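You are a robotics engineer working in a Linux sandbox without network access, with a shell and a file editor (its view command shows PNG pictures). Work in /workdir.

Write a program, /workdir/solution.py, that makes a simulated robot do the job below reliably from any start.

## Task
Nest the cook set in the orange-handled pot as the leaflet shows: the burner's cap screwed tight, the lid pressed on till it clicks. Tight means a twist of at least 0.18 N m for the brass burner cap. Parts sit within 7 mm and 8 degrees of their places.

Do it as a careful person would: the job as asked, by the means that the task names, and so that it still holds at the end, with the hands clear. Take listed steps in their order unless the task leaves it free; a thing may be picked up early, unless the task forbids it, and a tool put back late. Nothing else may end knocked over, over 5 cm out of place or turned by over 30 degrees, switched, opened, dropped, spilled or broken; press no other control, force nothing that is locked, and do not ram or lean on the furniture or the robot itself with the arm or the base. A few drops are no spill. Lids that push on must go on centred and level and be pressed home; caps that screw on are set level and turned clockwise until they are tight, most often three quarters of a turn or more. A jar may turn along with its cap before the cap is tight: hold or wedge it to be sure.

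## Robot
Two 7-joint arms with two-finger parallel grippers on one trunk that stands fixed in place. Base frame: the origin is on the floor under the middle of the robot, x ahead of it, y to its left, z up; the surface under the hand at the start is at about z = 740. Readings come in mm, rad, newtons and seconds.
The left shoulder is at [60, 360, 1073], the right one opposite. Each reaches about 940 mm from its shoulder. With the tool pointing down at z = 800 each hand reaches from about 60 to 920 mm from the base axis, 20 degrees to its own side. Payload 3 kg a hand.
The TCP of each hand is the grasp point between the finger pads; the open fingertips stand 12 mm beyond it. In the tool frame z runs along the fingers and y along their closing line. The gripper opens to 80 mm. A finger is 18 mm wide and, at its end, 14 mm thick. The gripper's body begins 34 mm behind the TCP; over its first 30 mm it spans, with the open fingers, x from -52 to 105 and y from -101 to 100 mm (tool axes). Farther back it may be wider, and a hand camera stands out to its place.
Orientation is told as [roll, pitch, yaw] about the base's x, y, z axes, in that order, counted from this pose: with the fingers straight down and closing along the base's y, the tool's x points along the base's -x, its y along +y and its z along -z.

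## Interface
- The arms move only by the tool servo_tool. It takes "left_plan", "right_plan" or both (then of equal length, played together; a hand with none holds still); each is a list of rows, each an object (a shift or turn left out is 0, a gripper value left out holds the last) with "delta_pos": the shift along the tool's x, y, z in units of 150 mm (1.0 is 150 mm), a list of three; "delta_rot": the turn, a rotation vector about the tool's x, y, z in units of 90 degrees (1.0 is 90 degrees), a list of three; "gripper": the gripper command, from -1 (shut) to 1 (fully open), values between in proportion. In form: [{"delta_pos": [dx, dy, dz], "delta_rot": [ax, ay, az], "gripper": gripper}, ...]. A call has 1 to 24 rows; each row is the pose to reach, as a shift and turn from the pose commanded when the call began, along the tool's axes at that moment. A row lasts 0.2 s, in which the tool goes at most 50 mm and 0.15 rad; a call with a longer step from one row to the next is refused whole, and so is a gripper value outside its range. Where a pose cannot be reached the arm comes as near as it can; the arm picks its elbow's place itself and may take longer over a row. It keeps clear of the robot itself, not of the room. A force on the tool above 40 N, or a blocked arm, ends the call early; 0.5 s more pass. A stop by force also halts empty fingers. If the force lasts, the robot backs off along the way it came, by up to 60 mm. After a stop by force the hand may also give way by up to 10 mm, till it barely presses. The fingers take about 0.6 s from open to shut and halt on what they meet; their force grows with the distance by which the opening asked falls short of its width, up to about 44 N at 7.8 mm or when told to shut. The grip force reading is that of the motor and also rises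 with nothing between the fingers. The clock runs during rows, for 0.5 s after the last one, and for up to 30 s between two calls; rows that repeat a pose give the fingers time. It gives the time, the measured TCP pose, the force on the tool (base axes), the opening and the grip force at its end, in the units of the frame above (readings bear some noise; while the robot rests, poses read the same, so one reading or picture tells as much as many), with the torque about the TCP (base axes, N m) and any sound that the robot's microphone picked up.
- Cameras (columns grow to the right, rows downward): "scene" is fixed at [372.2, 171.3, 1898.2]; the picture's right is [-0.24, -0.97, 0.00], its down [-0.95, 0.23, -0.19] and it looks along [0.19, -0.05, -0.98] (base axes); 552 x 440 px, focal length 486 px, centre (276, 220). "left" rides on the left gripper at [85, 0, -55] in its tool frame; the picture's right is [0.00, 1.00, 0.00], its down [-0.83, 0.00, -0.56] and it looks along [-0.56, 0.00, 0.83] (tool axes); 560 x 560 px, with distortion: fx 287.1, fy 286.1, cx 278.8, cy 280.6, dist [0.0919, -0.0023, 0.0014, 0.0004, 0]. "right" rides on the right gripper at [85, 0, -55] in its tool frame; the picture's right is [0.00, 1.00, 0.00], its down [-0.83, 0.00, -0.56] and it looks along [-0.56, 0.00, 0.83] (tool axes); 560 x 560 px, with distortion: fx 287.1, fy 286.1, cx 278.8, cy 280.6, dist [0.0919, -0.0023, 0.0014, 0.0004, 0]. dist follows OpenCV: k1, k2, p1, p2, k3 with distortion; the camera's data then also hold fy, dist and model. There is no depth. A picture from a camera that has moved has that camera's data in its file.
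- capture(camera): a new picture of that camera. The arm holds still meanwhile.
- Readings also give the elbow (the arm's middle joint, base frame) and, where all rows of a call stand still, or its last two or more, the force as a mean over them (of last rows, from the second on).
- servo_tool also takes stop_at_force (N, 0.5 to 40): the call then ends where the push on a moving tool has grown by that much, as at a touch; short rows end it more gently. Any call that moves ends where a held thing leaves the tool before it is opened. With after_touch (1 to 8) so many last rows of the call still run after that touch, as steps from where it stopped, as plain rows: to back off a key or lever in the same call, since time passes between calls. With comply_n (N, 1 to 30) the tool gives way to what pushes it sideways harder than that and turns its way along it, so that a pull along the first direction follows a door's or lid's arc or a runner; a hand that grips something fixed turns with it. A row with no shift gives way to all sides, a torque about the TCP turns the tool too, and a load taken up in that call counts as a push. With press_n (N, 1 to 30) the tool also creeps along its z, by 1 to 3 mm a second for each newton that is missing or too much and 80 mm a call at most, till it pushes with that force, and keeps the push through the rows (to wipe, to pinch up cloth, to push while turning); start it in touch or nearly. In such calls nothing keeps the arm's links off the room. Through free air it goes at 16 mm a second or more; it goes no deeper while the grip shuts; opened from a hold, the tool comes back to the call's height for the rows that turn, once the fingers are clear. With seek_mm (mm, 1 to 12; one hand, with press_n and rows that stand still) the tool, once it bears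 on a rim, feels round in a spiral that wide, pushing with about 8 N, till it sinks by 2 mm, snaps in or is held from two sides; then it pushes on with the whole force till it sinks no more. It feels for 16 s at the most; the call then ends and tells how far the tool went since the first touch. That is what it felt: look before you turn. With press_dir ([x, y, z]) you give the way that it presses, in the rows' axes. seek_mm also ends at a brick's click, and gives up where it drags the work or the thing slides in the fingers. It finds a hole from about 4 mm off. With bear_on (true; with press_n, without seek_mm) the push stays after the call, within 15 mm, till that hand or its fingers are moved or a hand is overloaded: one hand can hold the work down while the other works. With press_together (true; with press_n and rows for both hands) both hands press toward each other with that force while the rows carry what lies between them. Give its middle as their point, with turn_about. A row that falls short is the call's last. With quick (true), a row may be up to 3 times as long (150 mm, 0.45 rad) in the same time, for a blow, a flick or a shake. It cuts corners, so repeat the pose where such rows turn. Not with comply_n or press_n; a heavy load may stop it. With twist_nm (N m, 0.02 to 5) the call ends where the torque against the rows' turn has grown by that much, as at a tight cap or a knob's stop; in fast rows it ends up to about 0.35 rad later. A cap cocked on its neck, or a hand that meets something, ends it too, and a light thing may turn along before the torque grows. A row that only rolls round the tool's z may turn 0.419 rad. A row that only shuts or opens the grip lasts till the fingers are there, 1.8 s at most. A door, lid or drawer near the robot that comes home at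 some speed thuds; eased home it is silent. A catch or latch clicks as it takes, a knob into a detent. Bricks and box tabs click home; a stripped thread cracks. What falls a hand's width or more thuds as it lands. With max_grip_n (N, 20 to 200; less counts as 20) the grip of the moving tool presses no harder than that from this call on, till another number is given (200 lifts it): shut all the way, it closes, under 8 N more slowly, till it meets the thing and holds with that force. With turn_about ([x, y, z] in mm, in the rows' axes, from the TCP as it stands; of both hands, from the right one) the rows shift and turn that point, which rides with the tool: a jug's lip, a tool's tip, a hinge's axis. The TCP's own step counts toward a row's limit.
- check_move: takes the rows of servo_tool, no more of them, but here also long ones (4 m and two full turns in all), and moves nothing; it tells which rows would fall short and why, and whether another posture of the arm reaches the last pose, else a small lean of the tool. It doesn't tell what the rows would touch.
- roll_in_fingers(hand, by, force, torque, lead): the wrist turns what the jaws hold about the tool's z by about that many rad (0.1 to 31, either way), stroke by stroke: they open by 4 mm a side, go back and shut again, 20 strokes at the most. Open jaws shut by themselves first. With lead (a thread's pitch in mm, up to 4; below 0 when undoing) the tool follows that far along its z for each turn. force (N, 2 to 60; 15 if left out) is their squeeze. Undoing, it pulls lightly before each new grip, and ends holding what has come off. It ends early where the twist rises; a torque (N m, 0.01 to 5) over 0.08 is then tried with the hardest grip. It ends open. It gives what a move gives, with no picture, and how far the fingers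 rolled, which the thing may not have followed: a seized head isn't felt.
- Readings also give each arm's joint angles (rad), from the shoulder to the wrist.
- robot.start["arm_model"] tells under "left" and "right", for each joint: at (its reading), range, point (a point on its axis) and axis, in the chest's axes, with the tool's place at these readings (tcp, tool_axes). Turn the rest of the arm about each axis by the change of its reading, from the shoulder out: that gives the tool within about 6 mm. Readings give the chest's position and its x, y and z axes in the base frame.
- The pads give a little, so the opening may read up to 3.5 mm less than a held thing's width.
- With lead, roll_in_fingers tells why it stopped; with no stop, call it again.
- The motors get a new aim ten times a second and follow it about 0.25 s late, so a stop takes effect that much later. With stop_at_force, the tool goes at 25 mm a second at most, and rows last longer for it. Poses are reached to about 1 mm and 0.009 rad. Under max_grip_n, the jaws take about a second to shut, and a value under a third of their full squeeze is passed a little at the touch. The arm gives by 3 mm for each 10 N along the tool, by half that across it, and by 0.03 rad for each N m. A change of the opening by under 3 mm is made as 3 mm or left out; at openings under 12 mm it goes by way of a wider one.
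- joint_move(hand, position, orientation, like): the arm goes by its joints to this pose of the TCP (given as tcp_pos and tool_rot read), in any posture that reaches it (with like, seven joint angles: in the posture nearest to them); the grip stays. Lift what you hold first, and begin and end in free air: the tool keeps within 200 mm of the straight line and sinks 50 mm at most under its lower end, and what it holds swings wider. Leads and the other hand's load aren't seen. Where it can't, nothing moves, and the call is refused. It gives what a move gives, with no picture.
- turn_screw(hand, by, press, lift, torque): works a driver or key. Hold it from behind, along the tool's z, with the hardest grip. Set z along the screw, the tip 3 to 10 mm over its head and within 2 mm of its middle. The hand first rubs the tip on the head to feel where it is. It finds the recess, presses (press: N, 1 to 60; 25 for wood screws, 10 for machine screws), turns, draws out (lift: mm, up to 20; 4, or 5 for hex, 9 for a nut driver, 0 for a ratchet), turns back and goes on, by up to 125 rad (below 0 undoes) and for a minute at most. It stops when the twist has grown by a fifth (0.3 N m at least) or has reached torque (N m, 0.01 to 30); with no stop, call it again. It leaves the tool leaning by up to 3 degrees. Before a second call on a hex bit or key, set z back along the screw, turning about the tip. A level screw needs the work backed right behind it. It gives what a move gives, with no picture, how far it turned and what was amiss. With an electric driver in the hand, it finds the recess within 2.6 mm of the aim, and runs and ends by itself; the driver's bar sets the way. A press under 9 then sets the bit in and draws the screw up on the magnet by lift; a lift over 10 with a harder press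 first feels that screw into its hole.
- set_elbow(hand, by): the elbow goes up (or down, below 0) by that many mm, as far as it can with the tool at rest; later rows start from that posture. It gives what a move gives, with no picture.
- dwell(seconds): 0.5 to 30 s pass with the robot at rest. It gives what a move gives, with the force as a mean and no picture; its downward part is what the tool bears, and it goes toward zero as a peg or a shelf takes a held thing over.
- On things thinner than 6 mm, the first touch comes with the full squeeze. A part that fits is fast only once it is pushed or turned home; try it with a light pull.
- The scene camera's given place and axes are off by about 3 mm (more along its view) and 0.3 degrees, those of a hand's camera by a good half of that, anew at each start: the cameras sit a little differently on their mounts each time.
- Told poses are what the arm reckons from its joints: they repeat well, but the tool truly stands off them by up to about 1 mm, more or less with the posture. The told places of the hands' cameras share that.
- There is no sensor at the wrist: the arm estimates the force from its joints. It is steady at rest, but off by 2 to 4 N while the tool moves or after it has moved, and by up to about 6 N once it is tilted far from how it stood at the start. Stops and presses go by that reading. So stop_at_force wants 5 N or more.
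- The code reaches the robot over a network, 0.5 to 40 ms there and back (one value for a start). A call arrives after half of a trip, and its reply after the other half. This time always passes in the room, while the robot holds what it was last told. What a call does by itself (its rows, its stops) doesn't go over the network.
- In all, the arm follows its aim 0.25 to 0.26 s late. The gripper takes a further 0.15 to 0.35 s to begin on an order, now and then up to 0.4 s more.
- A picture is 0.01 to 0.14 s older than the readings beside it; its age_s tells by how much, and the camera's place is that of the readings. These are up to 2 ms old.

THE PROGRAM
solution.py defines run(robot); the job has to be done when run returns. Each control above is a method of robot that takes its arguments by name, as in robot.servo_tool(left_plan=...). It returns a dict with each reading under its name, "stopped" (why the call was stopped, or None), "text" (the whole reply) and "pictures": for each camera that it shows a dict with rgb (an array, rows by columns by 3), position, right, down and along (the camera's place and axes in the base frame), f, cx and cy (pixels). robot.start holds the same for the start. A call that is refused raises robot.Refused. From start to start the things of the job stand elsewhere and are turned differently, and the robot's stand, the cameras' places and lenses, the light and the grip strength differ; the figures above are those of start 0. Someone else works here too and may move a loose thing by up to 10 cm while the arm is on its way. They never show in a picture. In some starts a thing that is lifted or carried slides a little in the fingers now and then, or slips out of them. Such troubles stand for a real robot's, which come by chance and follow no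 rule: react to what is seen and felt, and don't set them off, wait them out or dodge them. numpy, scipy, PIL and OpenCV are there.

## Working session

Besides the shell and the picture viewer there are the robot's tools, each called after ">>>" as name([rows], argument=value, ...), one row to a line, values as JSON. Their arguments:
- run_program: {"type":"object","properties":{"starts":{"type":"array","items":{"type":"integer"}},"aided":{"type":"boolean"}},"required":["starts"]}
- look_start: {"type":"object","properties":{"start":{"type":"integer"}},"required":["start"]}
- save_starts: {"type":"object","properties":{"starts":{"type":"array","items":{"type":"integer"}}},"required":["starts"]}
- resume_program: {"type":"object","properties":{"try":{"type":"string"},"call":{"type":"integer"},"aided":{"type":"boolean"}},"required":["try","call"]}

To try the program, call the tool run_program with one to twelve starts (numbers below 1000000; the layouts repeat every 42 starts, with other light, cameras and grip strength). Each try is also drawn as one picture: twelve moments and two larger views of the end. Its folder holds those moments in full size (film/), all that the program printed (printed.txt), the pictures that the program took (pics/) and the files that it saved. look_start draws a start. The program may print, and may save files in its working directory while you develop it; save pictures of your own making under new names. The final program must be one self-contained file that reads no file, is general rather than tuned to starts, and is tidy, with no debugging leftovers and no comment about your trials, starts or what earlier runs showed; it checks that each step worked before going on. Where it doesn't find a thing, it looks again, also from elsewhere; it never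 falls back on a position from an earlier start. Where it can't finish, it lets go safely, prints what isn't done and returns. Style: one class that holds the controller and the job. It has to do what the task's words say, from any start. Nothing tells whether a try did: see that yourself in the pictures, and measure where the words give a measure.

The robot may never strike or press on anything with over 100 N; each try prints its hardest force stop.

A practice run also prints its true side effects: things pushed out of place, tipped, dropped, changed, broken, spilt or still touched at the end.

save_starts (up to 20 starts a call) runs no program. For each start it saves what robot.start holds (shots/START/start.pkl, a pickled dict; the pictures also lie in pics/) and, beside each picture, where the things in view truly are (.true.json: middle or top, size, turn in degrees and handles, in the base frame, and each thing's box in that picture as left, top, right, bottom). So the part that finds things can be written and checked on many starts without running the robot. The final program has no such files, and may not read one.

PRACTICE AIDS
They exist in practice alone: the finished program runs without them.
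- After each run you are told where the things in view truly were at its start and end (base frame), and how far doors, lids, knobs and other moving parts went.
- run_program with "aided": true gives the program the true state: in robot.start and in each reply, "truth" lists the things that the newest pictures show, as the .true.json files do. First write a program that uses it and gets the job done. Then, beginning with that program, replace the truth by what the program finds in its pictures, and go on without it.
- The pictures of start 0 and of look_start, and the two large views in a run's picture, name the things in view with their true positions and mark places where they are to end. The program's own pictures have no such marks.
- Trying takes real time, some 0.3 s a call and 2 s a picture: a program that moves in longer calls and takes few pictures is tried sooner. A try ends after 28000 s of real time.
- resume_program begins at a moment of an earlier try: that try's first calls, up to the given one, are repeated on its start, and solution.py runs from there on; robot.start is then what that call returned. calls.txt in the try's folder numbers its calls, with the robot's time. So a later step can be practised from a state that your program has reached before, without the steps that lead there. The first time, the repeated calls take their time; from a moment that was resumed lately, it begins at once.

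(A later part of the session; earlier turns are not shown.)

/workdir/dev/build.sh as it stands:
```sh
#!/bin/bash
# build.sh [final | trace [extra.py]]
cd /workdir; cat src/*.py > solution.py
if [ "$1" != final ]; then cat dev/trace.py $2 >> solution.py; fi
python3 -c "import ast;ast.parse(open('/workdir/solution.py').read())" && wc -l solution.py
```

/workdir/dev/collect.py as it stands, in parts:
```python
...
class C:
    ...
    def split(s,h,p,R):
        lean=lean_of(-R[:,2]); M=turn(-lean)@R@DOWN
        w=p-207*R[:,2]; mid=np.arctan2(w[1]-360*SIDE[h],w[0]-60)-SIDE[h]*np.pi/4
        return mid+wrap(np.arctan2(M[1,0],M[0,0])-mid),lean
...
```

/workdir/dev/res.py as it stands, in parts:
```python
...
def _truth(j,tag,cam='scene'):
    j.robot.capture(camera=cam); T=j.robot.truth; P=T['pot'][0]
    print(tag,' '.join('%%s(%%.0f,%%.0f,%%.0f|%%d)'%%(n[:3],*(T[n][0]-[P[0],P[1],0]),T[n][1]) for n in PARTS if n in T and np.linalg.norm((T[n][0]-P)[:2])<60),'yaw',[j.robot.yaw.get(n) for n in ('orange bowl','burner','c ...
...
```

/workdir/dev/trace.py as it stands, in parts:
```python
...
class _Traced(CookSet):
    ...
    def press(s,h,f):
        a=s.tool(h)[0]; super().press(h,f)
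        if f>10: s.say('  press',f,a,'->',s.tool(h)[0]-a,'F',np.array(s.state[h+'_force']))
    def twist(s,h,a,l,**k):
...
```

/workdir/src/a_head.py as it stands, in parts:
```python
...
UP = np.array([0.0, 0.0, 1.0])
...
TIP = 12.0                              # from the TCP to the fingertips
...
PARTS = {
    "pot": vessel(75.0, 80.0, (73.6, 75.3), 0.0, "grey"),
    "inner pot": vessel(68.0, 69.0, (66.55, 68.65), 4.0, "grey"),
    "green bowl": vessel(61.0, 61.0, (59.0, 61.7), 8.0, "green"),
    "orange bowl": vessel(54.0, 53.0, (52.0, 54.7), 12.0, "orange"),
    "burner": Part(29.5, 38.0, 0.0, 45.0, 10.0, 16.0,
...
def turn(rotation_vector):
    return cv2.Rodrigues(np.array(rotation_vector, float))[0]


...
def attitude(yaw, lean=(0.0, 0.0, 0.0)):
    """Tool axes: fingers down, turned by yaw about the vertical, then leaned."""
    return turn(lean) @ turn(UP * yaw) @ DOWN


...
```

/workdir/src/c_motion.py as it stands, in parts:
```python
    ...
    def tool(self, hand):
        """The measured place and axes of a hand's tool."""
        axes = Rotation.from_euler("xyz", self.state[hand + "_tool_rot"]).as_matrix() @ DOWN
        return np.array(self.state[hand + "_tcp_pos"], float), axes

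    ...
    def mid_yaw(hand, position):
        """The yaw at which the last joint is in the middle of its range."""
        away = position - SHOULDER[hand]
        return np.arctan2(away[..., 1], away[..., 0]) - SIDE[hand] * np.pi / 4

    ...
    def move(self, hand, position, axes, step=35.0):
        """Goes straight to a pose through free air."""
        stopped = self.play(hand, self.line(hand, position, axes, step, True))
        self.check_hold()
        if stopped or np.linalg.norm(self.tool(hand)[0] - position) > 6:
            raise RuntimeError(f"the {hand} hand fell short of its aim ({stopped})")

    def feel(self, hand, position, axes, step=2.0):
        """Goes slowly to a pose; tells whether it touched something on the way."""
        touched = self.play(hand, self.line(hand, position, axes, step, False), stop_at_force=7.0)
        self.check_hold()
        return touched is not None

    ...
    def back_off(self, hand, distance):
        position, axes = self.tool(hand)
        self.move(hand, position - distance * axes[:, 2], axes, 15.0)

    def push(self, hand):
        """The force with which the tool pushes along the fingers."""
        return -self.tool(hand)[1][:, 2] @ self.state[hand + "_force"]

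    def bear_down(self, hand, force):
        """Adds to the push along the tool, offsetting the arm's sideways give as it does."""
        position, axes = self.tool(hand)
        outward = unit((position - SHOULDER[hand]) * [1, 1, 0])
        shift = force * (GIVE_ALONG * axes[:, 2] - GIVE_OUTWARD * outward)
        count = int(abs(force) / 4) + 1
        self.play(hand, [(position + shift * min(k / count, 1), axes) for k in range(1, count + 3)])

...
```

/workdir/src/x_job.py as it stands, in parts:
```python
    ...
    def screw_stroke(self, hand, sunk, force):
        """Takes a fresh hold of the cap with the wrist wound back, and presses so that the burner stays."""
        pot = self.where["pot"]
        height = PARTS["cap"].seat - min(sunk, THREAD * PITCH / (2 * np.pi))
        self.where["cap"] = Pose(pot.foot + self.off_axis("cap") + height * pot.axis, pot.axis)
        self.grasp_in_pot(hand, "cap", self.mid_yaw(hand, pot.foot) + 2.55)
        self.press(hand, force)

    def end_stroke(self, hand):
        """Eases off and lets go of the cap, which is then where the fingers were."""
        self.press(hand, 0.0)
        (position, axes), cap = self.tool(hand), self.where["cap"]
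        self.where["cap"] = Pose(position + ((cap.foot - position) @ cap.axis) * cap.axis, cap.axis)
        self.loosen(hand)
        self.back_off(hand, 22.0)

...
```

```bash
cd /workdir; for s in 32 10; do grep -v "locate\|GRIP\|release" runs/022_start$s/printed.txt | cut -c1-210 | sed -n 1,75p; done
```

```text
[18 26s] survey {'pot': '[638.5  -9.4 755. ] t0.0', 'inner pot': '[572.9 187.7 755. ] t0.0', 'green bowl': '[ 553.4 -181.3  755. ] t0.0', 'orange bowl': '[703.5 361.8 755. ] t0.0', 'burner': '[786.2  27.  755. 
[29 55s]  load pot was [ -0.3 -72.5  82.3] t0.4 now [ -3.8 -69.2  80.9] t2.0 sc 0.54 gap 2.6 err [-2.   3.5  2.3] T1
[29 55s]  spot [638.  -4. 755.] from [635.8  -5.4 864.3]
[45 88s] calib left [-0.6  0.9  1.2] [-0.7 -0.1 -0.1] [639.3  -8.2 755. ] t0.0 err [-0.2 -0.9  0. ] T0
[55 110s] calib right [ 0.2 -0.8  2.6] [-0.2  0.4  0.2] [641.   -7.7 755. ] t0.0 err [ 1.5 -0.4  0. ] T0
[67 132s]  load inner pot was [-0.1 65.6 71.1] t0.4 now [ 0.8 64.8 71.9] t0.6 sc 0.73 gap 3.0 err [ 0.6 -0.4  0.4] T1
[67 132s]  nest pot(0.0,0.0|0.80) 
[74 145s] SEAT inner pot True sc 0.87 err [-0.2 -0.6 -0.5] T0
[76 146s]  nest inn(-2.3,-0.3|0.87) TRUE inn(-2,-1)
[87 166s]  load green bowl was [ -0.7 -58.9  63.4] t0.5 now [ -3.2 -56.6  63.4] t1.1 sc 0.54 gap 3.7 err [-0.4  3.5  0.7] T0
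[87 166s]  nest pot(0.0,0.0|0.90) inn(-2.6,0.7|0.75) 
[94 179s] SEAT green bowl True sc 0.83 err [-0.7  0.5  0.5] T0
[96 180s]  nest inn(-2.1,-0.2|0.95) gre(-1.8,-2.9|0.85) TRUE inn(-2,-1) gre(-1,-5)
[107 201s]  load orange bowl was [-0.5 52.7 55.1] t0.3 now [-0.9 52.1 54.4] t1.1 sc 0.72 gap 3.3 err [ 1.1 -0.5  1.2] T1
[107 201s]  nest pot(0.0,0.0|0.86) gre(-1.5,-4.7|0.90) 
[113 212s] SEAT orange bowl True sc 0.89 err [ 0.1 -0.8  0.5] T0
[115 214s]  nest inn(-2.1,-0.8|0.94) gre(-1.5,-4.6|0.93) ora(-3.3,-4.6|0.90) TRUE inn(-2,-1) gre(-1,-5) ora(-3,-5)
[115 214s]  NUDGE green bowl
[123 225s]  nest inn(-2.1,-0.5|0.96) gre(0.1,-0.9|0.93) ora(-1.7,-0.9|0.90) TRUE inn(-2,-1) gre(-0,-1) ora(-2,-1)
[133 242s]  load burner was [-5.1  0.3 40.6] t8.7 now [-5.3  1.  40.4] t9.5 sc 0.85 gap 45.5 err [ 0.7 -0.2  0.2] T0
[133 242s]  spot [702. 140. 755.] from [786.5  28.7 866.2]
[149 270s]  load burner was [-0.5 -0.  40.4] t0.4 now [-1.   0.4 40.3] t1.1 sc 0.90 gap 45.1 err [ 0.3 -0.4  0.5] T0
[149 270s]  nest pot(0.0,0.0|0.80) ora(-2.2,-1.3|0.93) 
[157 284s] SEAT burner True sc 0.92 err [ 0.2 -0.4  0. ] T0
[159 285s]  nest inn(-2.4,-0.7|0.94) gre(-0.4,-1.3|0.94) ora(-2.3,-1.4|0.93) bur(-0.0,-0.1|0.92) TRUE inn(-2,-1) gre(-0,-1) ora(-2,-2) bur(-0,-1)
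[159 285s]  NUDGE orange bowl
[167 297s]  nest inn(-1.9,-0.7|0.95) gre(0.4,-1.2|0.94) ora(-0.1,-0.7|0.92) bur(1.5,0.6|0.91) TRUE inn(-2,-1) gre(-0,-1) ora(-0,-1) bur(2,0)
[178 318s]  load cap was [-0.2 -0.  15.2] t0.3 now [-2.2 -0.8 14.6] t0.6 sc 0.62 gap 53.3 err [ 1.3  0.5 -0.3] T0
[178 318s]  nest pot(0.0,0.0|0.65) bur(0.6,-1.0|0.92) 
[186 330s] SEAT cap True sc 0.87 err [ 0.1 -0.4 -0.5] T0
[194 348s]   twist 1.7 sink 0.5 False [639.2 -10.1 820.1] F [-1.4  1.3  8. ]
[195 351s]   twist 1.7 sink 0.4 False [639.1 -10.1 819.7] F [-2.2  0.4  8.9]
[196 354s]   twist 1.7 sink 0.5 False [639.  -10.  819.2] F [ 0.6 -0.8  8. ]
[206 378s]   twist 1.7 sink 0.4 False [639.5  -9.5 819.5] F [-1.8  0.9  5.5]
[207 381s]   twist 1.7 sink 0.5 False [639.4  -9.2 819. ] F [-0.3  1.4  6.3]
[208 384s]   twist 1.7 sink 0.8 False [639.8  -8.9 818.2] F [-0.8 -0.3  5.8]
[219 409s]   twist 1.7 sink 0.4 False [639.5  -9.  816.8] F [-1.6  1.1  7.1]
[220 412s]   twist 1.7 sink 0.5 False [639.8  -9.3 816.3] F [-0.4 -0.2  8.3]
[221 415s]   twist 1.7 sink 0.5 False [639.8  -9.6 815.8] F [ 1.3 -0.7  6.3]
[231 439s]   twist 1.7 sink 0.3 False [639.9  -9.8 816.1] F [-0.2  0.5  5.2]
[232 442s]   twist 1.7 sink 0.1 False [640.2  -9.9 816. ] F [-0.4 -0.5  7.8]
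[241 461s]   press 20.0 [640.3  -9.1 816.7] -> [-0.8 -0.6 -1.1] F [-0.3  1.  17.8]
[242 464s]   twist 1.8 sink 0.2 False [640.2 -10.5 815.4] F [ 0.9 -1.4 17. ]
[250 480s]   press 20.0 [641.1  -9.9 816.6] -> [-0.8  0.2 -0.7] F [-0.5 -0.2 18.8]
[251 483s]   twist 1.8 sink 0.4 False [640.3 -10.1 815.5] F [ 0.5  0.7 17.2]
[259 500s]   press 20.0 [641.1  -9.4 816.9] -> [-0.6 -0.1 -0.8] F [-1.1 -1.9 18.1]
[260 504s]   twist 1.8 sink 0.4 False [640.4 -10.3 815.7] F [-0.5 -0.3 18.7]
Trouble: the cap does not get tight
[282 537s] survey {'ring': '[782.9 157.6 755. ] t0.0', 'windshield': '[550.  366.5 755. ] t0.0', 'lid': '[ 784.2 -388.7  755. ] t0.0', 'pot': '[638.5  -8.  755. ] t0.0'}
[289 558s]   press 20.0 [639.5 -10.1 816.5] -> [-1.4  0.2 -0.6] F [-1.1 -1.  18. ]
   [290] stop: stopped in row 4 (right hand): the torque grew by the amount asked; the commanded pose is now the measured one | heard None 
[290 560s]   twist 1.8 sink -0.5 True [637.7  -9.7 816.4] F [-1.6 -0.7  3. ]
[292 563s]   press 20.0 [637.7  -9.7 816.4] -> [-0.3  0.2 -0.7] F [-0.4 -0.7 20. ]
[293 565s]   twist 0.7 sink 0.3 False [637.3  -9.7 815.4] F [-0.9 -0.5 19.2]
[299 572s]  nest inn(-3.7,0.4|0.94) gre(-2.0,0.2|0.91) ora(-4.5,1.2|0.92) cap(-0.2,-2.7|0.87) TRUE inn(-3,0) gre(-2,0) ora(-4,1) bur(-0,-3) cap(-0,-3)
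[299 572s]  NUDGE inner pot
[307 584s]  nest inn(0.4,-1.1|0.93) gre(-3.1,-1.6|0.90) ora(-5.7,-0.7|0.91) cap(-0.8,-4.2|0.85) TRUE inn(-0,-1) gre(-3,-1) ora(-6,0) bur(-1,-4) cap(-1,-4)
[307 584s]  NUDGE orange bowl
[315 594s]  nest inn(0.3,0.8|0.90) gre(-4.3,2.8|0.85) ora(-0.7,1.4|0.89) cap(-0.3,-2.6|0.87) TRUE inn(-0,-1) gre(-3,-1) ora(-1,0) bur(-0,-4) cap(-0,-4)
[315 594s]  NUDGE green bowl
[323 606s]  nest inn(0.7,-0.2|0.95) gre(0.8,-1.3|0.95) ora(3.2,-0.1|0.94) cap(4.2,-4.3|0.84) TRUE inn(-0,-1) gre(-0,-2) ora(3,-1) bur(3,-5) cap(3,-5)
[323 606s]  NUDGE orange bowl
[331 616s]  nest inn(0.6,0.8|0.88) gre(0.7,-1.2|0.88) ora(0.6,-0.4|0.91) cap(2.6,-4.8|0.85) TRUE inn(-0,-1) gre(-0,-2) ora(-0,-1) bur(2,-6) cap(2,-6)
[331 616s]  SLIDE cap
[342 631s]  nest inn(0.5,0.7|0.92) gre(0.6,-1.2|0.87) ora(0.6,-0.4|0.89) cap(0.8,-0.2|0.85) TRUE inn(-0,-1) gre(-0,-2) ora(-0,-1) bur(1,-1) cap(1,-1)
[342 631s] CAPTURN 885.0
[353 653s]  load ring was [-0.7  0.1 15.3] t0.1 now [-0.3 -0.4 14.8] t0.4 sc 0.81 gap 60.7 err [ 0.2 -0.8  0.8] T0
[353 653s]  nest pot(0.0,0.0|0.77) cap(0.1,-1.6|0.82) 
[361 665s] SEAT ring True sc 0.91 err [ 0.4 -0.8  0. ] T0
[363 666s]  nest inn(0.7,-0.6|0.94) gre(0.7,-2.1|0.94) ora(0.6,-1.7|0.93) rin(0.5,-2.7|0.91) TRUE inn(-0,-1) gre(-0,-2) ora(-0,-2) bur(-0,-3) cap(-0,-3) rin(-0,-3)
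[363 666s]  SLIDE ring
[374 680s]  nest inn(0.8,-0.5|0.95) gre(0.7,-2.0|0.94) ora(-0.1,-1.7|0.93) rin(-1.4,-0.2|0.90) TRUE inn(-0,-1) gre(-0,-2) ora(-0,-2) bur(-1,-1) cap(-1,-1) rin(-2,-1)
[384 698s]  load windshield was [-0.1 45.9 50. ] t0.2 now [-1.6 45.3 49.7] t0.4 sc 0.79 gap 2.2 err [ 0.7 -1.2  0.1] T0
[384 698s]  nest pot(0.0,0.0|0.83) ora(-0.1,-1.3|0.94) 
[391 709s] SEAT windshield True sc 0.91 err [ 0.1 -1.7  0. ] T0
[18 25s] survey {'pot': '[586.4   3.7 747.6] t9.7', 'inner pot': '[658.3 203.2 755. ] t0.0', 'green bowl': '[ 713.2 -186.2  755. ] t0.0', 'orange bowl': '[914.8 344.1 755. ] t0.0', 'burner': '[749.6  -4.4 755. 
[30 58s]  load pot was [ 0.3 73.5 81.6] t0.3 now [ 3.6 70.2 82.5] t1.7 sc 0.61 gap 4.1 err [0.1 4.6 1.1] T8
[30 58s]  spot [518.  44. 740.] from [580.1  12.  873.5]
[47 89s] calib left [-0.4  0.6 -1.4] [-0.8  0.3  0.2] [517.9  41.7 740. ] t0.0 err [0.3 0.8 0. ] T0
[57 111s] calib right [ 0.5  1.9 -1. ] [-0.7 -0.3  0.1] [518.6  39.9 740. ] t0.0 err [ 1.  -0.9  0. ] T0
[69 133s]  load inner pot was [ 0.1 65.5 71.1] t0.3 now [ 2.  64.3 71.5] t0.5 sc 0.78 gap 3.6 err [-0.4  0.9  0.9] T1
[69 133s]  nest pot(0.0,0.0|0.78) 
[77 148s] SEAT inner pot True sc 0.89 err [ 0.3  0.8 -0.5] T0
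[79 150s]  nest inn(-0.7,-1.9|0.89) TRUE inn(-1,-2)
[90 170s]  load green bowl was [ -0.1 -59.2  62.9] t0.2 now [ -0.1 -58.3  62.9] t0.6 sc 0.74 gap 3.4 err [-0.1  0.9  0.1] T1
[90 170s]  nest pot(0.0,0.0|0.88) inn(-0.9,-1.0|0.81) 
[98 185s] SEAT green bowl True sc 0.84 err [0.3 2.8 0.5] T0
[100 186s]  nest inn(-0.9,-0.9|0.94) gre(-1.7,3.5|0.81) TRUE inn(-1,-2) gre(-2,0)
[100 186s]  NUDGE green bowl
[108 198s]  nest inn(-0.7,-1.9|0.95) gre(-1.0,-0.1|0.94) TRUE inn(-1,-2) gre(-2,0)
[118 218s]  load orange bowl was [14.7 52.2 54.7] t16.9 now [12.8 56.8 53.9] t16.4 sc 0.70 gap 3.2 err [4.3 3.4 0.9] T0
[118 218s]  spot [806. 348. 755.] from [920.5 349.2 876.4]
[134 246s]  load orange bowl was [-0.4 52.1 55.3] t0.3 now [ 1.2 50.4 53.4] t0.9 sc 0.72 gap 3.8 err [-0.2  0.7  1.7] T1
[134 246s]  nest pot(0.0,0.0|0.88) gre(-1.4,-0.3|0.93) 
[142 260s] SEAT orange bowl True sc 0.93 err [0.3 0.2 0.5] T0
[144 261s]  nest inn(-0.7,-1.9|0.95) gre(-1.2,-0.5|0.95) ora(-3.5,-2.6|0.94) TRUE inn(-1,-2) gre(-2,0) ora(-4,-2)
[144 261s]  NUDGE orange bowl
[152 272s]  nest inn(-0.7,-1.9|0.95) gre(-1.1,-0.5|0.95) ora(-0.4,-0.5|0.94) TRUE inn(-1,-2) gre(-2,0) ora(-1,0)
[163 294s]  load burner was [-1.   0.2 40.5] t0.5 now [-0.9 -0.3 40.2] t1.1 sc 0.87 gap 45.7 err [ 0.1 -0.5  0.4] T0
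[163 294s]  nest pot(0.0,0.0|0.89) ora(-0.5,0.3|0.94) 
[171 308s] SEAT burner True sc 0.91 err [1.2 0.2 0. ] T0
[173 309s]  nest inn(-0.7,-1.6|0.95) gre(-1.2,0.4|0.91) ora(-0.4,0.7|0.91) bur(0.7,0.2|0.91) TRUE inn(-1,-2) gre(-2,0) ora(-1,0) bur(0,0)
[183 327s]  load cap was [-6.7  0.9 17.6] t34.3 now [-7.3 -0.6 18.8] t35.9 sc 0.89 gap 53.3 err [-0.3  0.7 -1.4] T0
[183 327s]  spot [750.  44. 755.] from [844.6   3.7 876.1]
[201 368s]  load cap was [-1.  -0.  15.2] t0.0 now [-0.3 -0.5 14.8] t0.7 sc 0.83 gap 53.3 err [ 0.1  2.  -0.1] T0
[201 368s]  nest pot(0.0,0.0|0.82) bur(0.5,0.6|0.89) 
[209 380s] SEAT cap True sc 0.83 err [ 0.9  1.4 -0.5] T0
[216 397s]   twist 1.7 sink 0.4 False [519.3  41.  804.6] F [ 0.4 -2.1  7.9]
[217 400s]   twist 1.7 sink 0.8 False [519.6  40.9 803.8] F [-1.1  0.1  8.1]
[218 403s]   twist 1.7 sink 0.4 False [519.1  41.4 803.4] F [0.6 0.  8. ]
[228 427s]   twist 1.7 sink 0.8 False [519.   40.6 803.6] F [-0.3  0.8  6.1]
[229 430s]   twist 1.7 sink 0.8 False [519.   40.9 802.8] F [-1.2 -0.1  7.7]
[230 432s]   twist 1.7 sink 0.7 False [518.9  41.1 802.1] F [-0.7 -1.   6. ]
[241 458s]   twist 1.7 sink 0.5 False [518.7  41.4 801.4] F [ 1.  -0.2  9.6]
[242 461s]   twist 1.7 sink 0.8 False [518.   41.8 800.6] F [ 1.1  0.5 10.4]
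[243 464s]   twist 1.7 sink 0.5 False [518.3  42.  800.1] F [ 1.1 -0.3  8.6]
[253 488s]   twist 1.7 sink 0.3 False [518.7  42.4 801.5] F [-0.7  0.2  7.4]
[254 491s]   twist 1.7 sink 0.3 False [518.4  41.8 801.2] F [-0.8  1.1  8.4]
[263 511s]   press 20.0 [518.1  41.8 801.3] -> [ 0.1  0.2 -1.6] F [-1.8  0.5 19.4]
[264 515s]   twist 1.8 sink 5.6 False [516.5  42.7 794.1] F [ 0.9 -0.6  7.1]
[272 531s]   press 20.0 [516.5  42.7 801.1] -> [-0.2  0.5 -0.9] F [-0.3 -1.6 18.8]
[273 536s]   twist 1.8 sink 0.5 False [516.1  43.1 799.7] F [ 0.1  1.3 20. ]
[281 553s]   press 20.0 [516.4  42.1 800.9] -> [-0.1  0.6 -1. ] F [-1.1  0.7 18.4]
   [282] stop: stopped in row 2 (left hand): the torque grew by the amount asked; the commanded pose is now the measured one | heard None 
[282 554s]   twist 1.8 sink -0.6 True [516.6  42.3 800.5] F [-0.2 -0.2  1.6]
[284 557s]   press 20.0 [516.6  42.3 800.5] -> [ 0.   0.2 -0.7] F [ 0.2  0.2 18.4]
[285 558s]   twist 0.7 sink 0.6 False [517.   42.6 799.2] F [-0.4 -1.4 15.7]
[291 566s]  nest inn(-0.3,-0.8|0.96) gre(-0.7,1.0|0.93) ora(-0.1,2.0|0.93) cap(-1.0,2.1|0.89) TRUE inn(-1,-2) gre(-1,0) ora(-1,1) bur(-2,2) cap(-2,2)
[291 566s]  NUDGE orange bowl
[299 576s]  nest inn(-0.6,-1.2|0.95) gre(-0.8,0.7|0.93) ora(-0.2,1.8|0.93) cap(-1.1,3.2|0.91) TRUE inn(-1,-2) gre(-1,0) ora(-1,1) bur(-2,3) cap(-2,3)
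[299 576s]  SLIDE cap
[310 591s]  nest inn(-0.6,-1.2|0.95) gre(-0.8,0.7|0.93) ora(-0.2,1.7|0.93) cap(-0.2,1.0|0.91) TRUE inn(-1,-2) gre(-1,0) ora(-1,1) bur(-1,1) cap(-1,1)
[310 591s] CAPTURN 886.0
[319 604s]  load ring was [ 3.3 -0.1 16.6] t17.0 now [ 3.8  0.  15.6] t16.5 sc 0.89 gap 60.8 err [-0.1  2.1  0.1] T0
[319 604s]  spot [798. 180. 755.] from [842.9 153.1 872.1]
[335 632s]  load ring was [-0.2  0.6 15.3] t0.4 now [-0.1 -0.3 14.5] t0.8 sc 0.78 gap 61.0 err [-0.5  1.4  0.3] T0
[335 632s]  nest pot(0.0,0.0|0.79) cap(-0.7,0.7|0.83) 
[343 645s] SEAT ring True sc 0.91 err [0.6 1.3 0. ] T0
[345 646s]  nest inn(-0.8,-1.6|0.94) gre(-5.9,4.1|0.86) ora(-0.2,0.9|0.94) rin(0.3,-0.4|0.91) TRUE inn(-1,-2) gre(-1,0) ora(0,1) bur(0,0) cap(0,0) rin(0,-1)
[345 646s]  NUDGE green bowl
[353 658s]  nest inn(-1.1,-1.5|0.95) gre(-1.4,0.2|0.95) ora(-2.1,2.6|0.94) rin(-1.1,1.1|0.90) TRUE inn(-1,-2) gre(-1,0) ora(-2,3) bur(-1,2) cap(-1,2) rin(-1,1)
[353 658s]  NUDGE orange bowl
[361 668s]  nest inn(-1.0,-1.5|0.93) gre(-1.4,0.3|0.94) ora(-1.5,1.3|0.94) rin(-0.4,-0.3|0.89) TRUE inn(-1,-2) gre(-1,0) ora(-1,1) bur(-1,0) cap(-1,0) rin(-1,-1)
[371 686s]  load windshield was [-0.2 45.6 49.9] t0.1 now [ 1.9 43.  47.6] t1.1 sc 0.80 gap 2.2 err [-1.6  2.3  1.9] T1
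[371 686s]  nest pot(0.0,0.0|0.90) ora(-0.9,1.0|0.92) 
[379 700s] SEAT windshield True sc 0.90 err [0.8 0.1 0. ] T0
[381 701s]  nest inn(-0.7,-1.8|0.94) gre(-0.9,-0.2|0.94) ora(-0.4,0.1|0.95) win(1.6,-2.7|0.90) rin(0.2,-1.2|0.92) TRUE inn(-1,-2) gre(-1,0) ora(-1,0) bur(0,0) cap(0,0) rin(0,-1) win(1,-2)
[392 724s]  load lid was [-0.1  0.1 25.4] t0.5 now [ 0.8 -0.2 26.6] t1.3 sc 0.71 gap 23.0 err [-0.3 -0.2 -1.5] T0
[392 724s]  nest pot(0.0,0.0|0.72) 
[398 734s]   press 15.0 [519.8  42.3 841.1] -> [-0.6 -0.1 -0.8] F [-0.5 -0.5 13.1]
```

```bash
cd /workdir
cat > dev/b3.py <<'E'
def _body(j):
    hand='right'; P=j.where['pot'].foot
    axes=attitude(j.mid_yaw(hand,P)); j.opening[hand]=0.0
    for name,r in (('cap',0),('orange bowl',38),('green bowl',46),('inner pot',53)):
        top=j.where[name].foot[2]+PARTS[name].height
        p=j.where[name].foot+r*axes[:,1]; p[2]=top+TIP
        j.move(hand,p+30*UP,axes); t=j.feel(hand,p-3*UP,axes,1.5); z=j.tool(hand)[0][2]; f=j.push(hand)
        j.bear_down(hand,5); print(name,'top',top,t,'touch tip',z-TIP,f,'pressed',j.tool(hand)[0][2]-TIP,j.push(hand)); j.bear_down(hand,-5); j.back_off(hand,30)
    _truth(j,'touched',hand)
    def trial(tag,step,n,lead,nm):
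        position,axes=j.tool(hand)
        path=[(position,axes)]*lead+[(position,axes@turn(UP*step*k)) for k in range(1,n+1)]
        rows=[{"delta_rot":(Rotation.from_matrix(axes.T@a).as_rotvec()/(np.pi/2)).tolist()} for p,a in path]
        t0=j.state[hand+'_ft_torque'][2]
        r=j.robot.r.servo_tool(**{hand+'_plan':rows},twist_nm=nm); j.state.update(r)
        return '%s%s(%.2f>%.2f)'%(nm,':'+r['stopped'].split()[3] if r['stopped'] else '-',t0,r[hand+'_ft_torque'][2])
    j.move(hand,P+150*UP,attitude(j.mid_yaw(hand,P)+2.5))
    for tag,step,n,lead in (('slow',0.03,10,0),('fast',0.14,4,0)):
        print('air',tag,[trial(tag,step,n,lead,nm) for nm in (0.05,0.1,0.1,0.15,0.15,0.2)])
    j.screw_stroke(hand,np.inf,20.0)
    for tag,step,n,lead in (('slow',0.03,8,0),('lead',0.06,4,3),('fast',0.14,3,0)):
        o=[]
        for nm in (0.1,0.15,0.2,0.25,0.3):
            j.press(hand,20.0); o.append(trial(tag,step,n,lead,nm))
        print('cap',tag,o,j.tool(hand)[0],j.push(hand))
    j.end_stroke(hand); _truth(j,'end',hand)
E
sed -i 's/if f>10: s.say/if f>21: s.say/' dev/trace.py; python3 dev/res.py 022_start32 342 dev/b3.py
```

```text
1219 solution.py
```

>>> resume_program(try="022_start32", call=342, aided=true)

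```text
start 32: the program ran to its end; ended at 711 s after 39 calls; force stops 0; side effects: cook bowl small is still touched; picture: runs/023_start32/film.png
truly, at the start (base frame, mm): orange-handled pot middle [635.0, -10.0, 795.0], turned -90.0 degrees; bright inner pot middle [573.0, 189.0, 790.0], turned -23.0 degrees; green camp bowl middle [553.0, -182.0, 786.0], turned -74.0 degrees; orange camp bowl middle [703.0, 364.0, 782.0], turned 149.0 degrees; brass spirit burner middle [786.0, 29.0, 774.0], turned 161.0 degrees; black simmer ring middle [783.0, 158.0, 761.0], turned 160.0 degrees; red windshield middle [550.0, 367.0, 779.0], turned 78.0 degrees; brass burner cap middle [734.0, -217.0, 761.0], turned 44.0 degrees; cook set lid middle [785.0, -388.0, 769.0], turned 167.0 degrees; cook set board middle [668.0, -10.0, 747.0], turned -90.0 degrees
truly, at the end (base frame, mm): orange-handled pot middle [636.0, -7.0, 795.0], turned -95.0 degrees; bright inner pot middle [639.0, -8.0, 793.0], turned -36.0 degrees; green camp bowl middle [639.0, -8.0, 793.0], turned -75.0 degrees; orange camp bowl middle [639.0, -8.0, 793.0], turned 105.0 degrees; brass spirit burner middle [640.0, -8.0, 790.0], turned 37.0 degrees; black simmer ring middle [783.0, 158.0, 761.0], turned 160.0 degrees; red windshield middle [550.0, 367.0, 779.0], turned 78.0 degrees; brass burner cap middle [640.0, -8.0, 807.0], turned 51.0 degrees; cook set lid middle [785.0, -388.0, 769.0], turned 167.0 degrees; cook set board middle [668.0, -10.0, 747.0], turned -90.0 degrees; cook set leaflet middle [942.0, -6.0, 873.0], turned -91.0 degrees
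cap top 813.1616897300263 False touch tip 813.9 7.5040638204730525 pressed 813.7 11.304060622758472
orange bowl top 820.0000000001814 True touch tip 820.5 3.6947542659563073 pressed 820.3 5.794965742384061
green bowl top 824.0000000003439 True touch tip 824.7 4.195344358989249 pressed 824.5 6.801400599667183
inner pot top 828.0000000002833 True touch tip 828.6 2.6992314771395605 pressed 828.3 4.2927333855533805
touched pot(0,0,795|0) inn(-0,-1,793|0) gre(-0,-1,793|0) ora(-0,0,793|0) bur(-0,0,790|0) cap(-0,0,807|0) yaw [105.0, 37.0, 51.0]
air slow ['0.05:3(-0.21>-0.10)', '0.1-(-0.10>-0.31)', '0.1:4(-0.31>-0.14)', '0.15-(-0.14>-0.02)', '0.15-(-0.02>-0.14)', '0.2-(-0.14>-0.10)']
air fast ['0.05:3(-0.10>-0.09)', '0.1-(-0.09>-0.27)', '0.1:3(-0.27>-0.11)', '0.15-(-0.11>-0.08)', '0.15-(-0.08>-0.09)', '0.2-(-0.09>-0.17)']
Traceback (most recent call last):
  File "solution.py", line 1188, in run
    try: _body(j)
         ~~~~~^^^
  File "solution.py", line 1213, in _body
    j.screw_stroke(hand,np.inf,20.0)
    ~~~~~~~~~~~~~~^^^^^^^^^^^^^^^^^^
  File "solution.py", line 950, in screw_stroke
    self.grasp_in_pot(hand, "cap", self.mid_yaw(hand, pot.foot) + 2.55)
    ~~~~~~~~~~~~~~~~~^^^^^^^^^^^^^^^^^^^^^^^^^^^^^^^^^^^^^^^^^^^^^^^^^^
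  File "solution.py", line 925, in grasp_in_pot
    raise RuntimeError(f"the fingers did not get round the {name}")
RuntimeError: the fingers did not get round the cap

TRUE inn(-0,-1) gre(-0,-1) ora(-0,-1) bur(1,-1) cap(1,-1)
END calls 369 pics 0 clock 711 cpu 1
```

```bash
cd /workdir && tail -8 runs/023_start32/calls.txt; python3 - <<'E'
s=open('/workdir/dev/b3.py').read()
a=s.index("    for name,r in"); b=s.index("    def trial")
s=s[:a]+s[b:]
a=s.index("    for tag,step,n,lead in (('slow',0.03,10"); b=s.index("    j.screw_stroke")
s=s[:a]+s[b:]
s=s.replace("    j.screw_stroke(hand,np.inf,20.0)\n","""    keep=j.feel
    def feel(h,p,a,st=2.0):
        print('feel from',j.tool(h)[0],j.state[h+'_force'],j.state[h+'_finger_gap']); r=keep(h,p,a,st); print('feel',r,p,j.tool(h)[0],j.state[h+'_force'],j.state[h+'_finger_gap']); return r
    j.feel=feel
    j.screw_stroke(hand,np.inf,20.0)
""")
open('/workdir/dev/b3.py','w').write(s)
E
python3 dev/res.py 022_start32 342 dev/b3.py
```

```text
374 695.0 s servo_tool
375 696.3 s servo_tool
376 697.6 s servo_tool
377 698.9 s servo_tool
378 704.2 s servo_tool
379 708.0 s servo_tool
380 709.5 s servo_tool
381 711.0 s servo_tool
1215 solution.py
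```

>>> resume_program(try="022_start32", call=342, aided=true)

```text
start 32: the program ran to its end; ended at 640 s after 4 calls; force stops 0; side effects: none; picture: runs/024_start32/film.png
truly, at the start (base frame, mm): orange-handled pot middle [635.0, -10.0, 795.0], turned -90.0 degrees; bright inner pot middle [573.0, 189.0, 790.0], turned -23.0 degrees; green camp bowl middle [553.0, -182.0, 786.0], turned -74.0 degrees; orange camp bowl middle [703.0, 364.0, 782.0], turned 149.0 degrees; brass spirit burner middle [786.0, 29.0, 774.0], turned 161.0 degrees; black simmer ring middle [783.0, 158.0, 761.0], turned 160.0 degrees; red windshield middle [550.0, 367.0, 779.0], turned 78.0 degrees; brass burner cap middle [734.0, -217.0, 761.0], turned 44.0 degrees; cook set lid middle [785.0, -388.0, 769.0], turned 167.0 degrees; cook set board middle [668.0, -10.0, 747.0], turned -90.0 degrees
truly, at the end (base frame, mm): orange-handled pot middle [636.0, -7.0, 795.0], turned -95.0 degrees; bright inner pot middle [639.0, -8.0, 793.0], turned -36.0 degrees; green camp bowl middle [639.0, -9.0, 793.0], turned -75.0 degrees; orange camp bowl middle [640.0, -9.0, 793.0], turned 105.0 degrees; brass spirit burner middle [640.0, -9.0, 790.0], turned 37.0 degrees; black simmer ring middle [783.0, 158.0, 761.0], turned 160.0 degrees; red windshield middle [550.0, 367.0, 779.0], turned 78.0 degrees; brass burner cap middle [640.0, -9.0, 807.0], turned 51.0 degrees; cook set lid middle [785.0, -388.0, 769.0], turned 167.0 degrees; cook set board middle [668.0, -10.0, 747.0], turned -90.0 degrees; cook set leaflet middle [942.0, -6.0, 873.0], turned -91.0 degrees
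feel from [641.6 -13.5 839.2] [-0.4, -2.0, 3.9] 59.6
feel True [641.8 -13.8 816.2] [642.4 -13.9 831.8] [-1.7, -1.1, 2.6] 59.6
Traceback (most recent call last):
  File "solution.py", line 1188, in run
    try: _body(j)
         ~~~~~^^^
  File "solution.py", line 1209, in _body
    j.screw_stroke(hand,np.inf,20.0)
    ~~~~~~~~~~~~~~^^^^^^^^^^^^^^^^^^
  File "solution.py", line 950, in screw_stroke
    self.grasp_in_pot(hand, "cap", self.mid_yaw(hand, pot.foot) + 2.55)
    ~~~~~~~~~~~~~~~~~^^^^^^^^^^^^^^^^^^^^^^^^^^^^^^^^^^^^^^^^^^^^^^^^^^
  File "solution.py", line 925, in grasp_in_pot
    raise RuntimeError(f"the fingers did not get round the {name}")
RuntimeError: the fingers did not get round the cap

TRUE inn(-0,-1) gre(-0,-2) ora(1,-2) bur(1,-2) cap(1,-2)
END calls 346 pics 0 clock 640 cpu 0
```

```bash
cd /workdir && sed -i "s/^    hand='right'; P=j.where\['pot'\].foot/    hand='right'; j.confirm(j.look_into_pot(hand),['cap']); P=j.where['pot'].foot/" dev/b3.py && python3 dev/res.py 022_start32 342 dev/b3.py
```

```text
1215 solution.py
```

>>> resume_program(try="022_start32", call=342, aided=true)

```text
start 32: the program ran to its end; ended at 705 s after 47 calls; force stops 0; side effects: none; picture: runs/025_start32/film.png
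truly, at the start (base frame, mm): orange-handled pot middle [635.0, -10.0, 795.0], turned -90.0 degrees; bright inner pot middle [573.0, 189.0, 790.0], turned -23.0 degrees; green camp bowl middle [553.0, -182.0, 786.0], turned -74.0 degrees; orange camp bowl middle [703.0, 364.0, 782.0], turned 149.0 degrees; brass spirit burner middle [786.0, 29.0, 774.0], turned 161.0 degrees; black simmer ring middle [783.0, 158.0, 761.0], turned 160.0 degrees; red windshield middle [550.0, 367.0, 779.0], turned 78.0 degrees; brass burner cap middle [734.0, -217.0, 761.0], turned 44.0 degrees; cook set lid middle [785.0, -388.0, 769.0], turned 167.0 degrees; cook set board middle [668.0, -10.0, 747.0], turned -90.0 degrees
truly, at the end (base frame, mm): orange-handled pot middle [635.0, -7.0, 795.0], turned -96.0 degrees; bright inner pot middle [638.0, -7.0, 793.0], turned -39.0 degrees; green camp bowl middle [638.0, -10.0, 793.0], turned -81.0 degrees; orange camp bowl middle [641.0, -11.0, 793.0], turned 90.0 degrees; brass spirit burner middle [641.0, -18.0, 790.0], turned -129.0 degrees; black simmer ring middle [783.0, 158.0, 761.0], turned 160.0 degrees; red windshield middle [550.0, 367.0, 779.0], turned 78.0 degrees; brass burner cap middle [641.0, -18.0, 807.0], turned -116.0 degrees; cook set lid middle [785.0, -388.0, 769.0], turned 167.0 degrees; cook set board middle [668.0, -10.0, 747.0], turned -90.0 degrees; cook set leaflet middle [942.0, -6.0, 873.0], turned -91.0 degrees
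[344 632s]  nest cap(0.9,-0.1|0.85) TRUE inn(-0,-1) gre(-0,-2) ora(-0,-1) bur(1,-1) cap(1,-1)
feel from [641.   -9.1 839. ] [-2.1, -0.9, 2.6] 59.6
feel False [640.1  -9.2 816.2] [639.7  -9.4 815.8] [-1.6, 1.0, 2.6] 59.6
cap slow ['0.1:2(0.10>-0.10)', '0.15-(-0.07>-0.01)', '0.2-(-0.01>-0.17)', '0.25:5(-0.21>-0.12)', '0.3:3(-0.10>-0.09)'] [637.7  -9.7 815.9] 4.133472581851112
cap lead ['0.1:5(-0.13>-0.11)', '0.15:6(-0.12>-0.13)', '0.2:7(-0.10>-0.13)', '0.25-(-0.14>-0.09)', '0.3-(-0.09>0.00)'] [637.8 -13.2 815.1] 20.176196668374036
cap fast ['0.1:2(0.00>-0.11)', '0.15:3(-0.08>-0.10)', '0.2:3(-0.10>-0.04)', '0.25-(-0.03>-0.03)', '0.3-(-0.03>0.09)'] [639.2 -15.4 814.2] 21.28376091720914
end pot(0,0,795|0) inn(-0,0,793|0) gre(-0,-3,793|0) ora(3,-4,793|0) bur(3,-11,790|0) cap(3,-11,807|0) yaw [90.0, -129.0, -116.0]
TRUE inn(-0,0) gre(-0,-3) ora(3,-4) bur(3,-11) cap(3,-11)
END calls 374 pics 1 clock 705 cpu 1
```

```bash
cd /workdir; wc -l src/*.py; cat dev/build.sh
```

```text
  115 src/a_head.py
   15 src/b_class.py
  125 src/c_motion.py
  147 src/d_plan.py
  263 src/v_vision.py
  112 src/w_find.py
  305 src/x_job.py
    3 src/z_run.py
 1085 total
#!/bin/bash
# build.sh [final | trace [extra.py]]
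cd /workdir; cat src/*.py > solution.py
if [ "$1" != final ]; then cat dev/trace.py $2 >> solution.py; fi
python3 -c "import ast;ast.parse(open('/workdir/solution.py').read())" && wc -l solution.py
```

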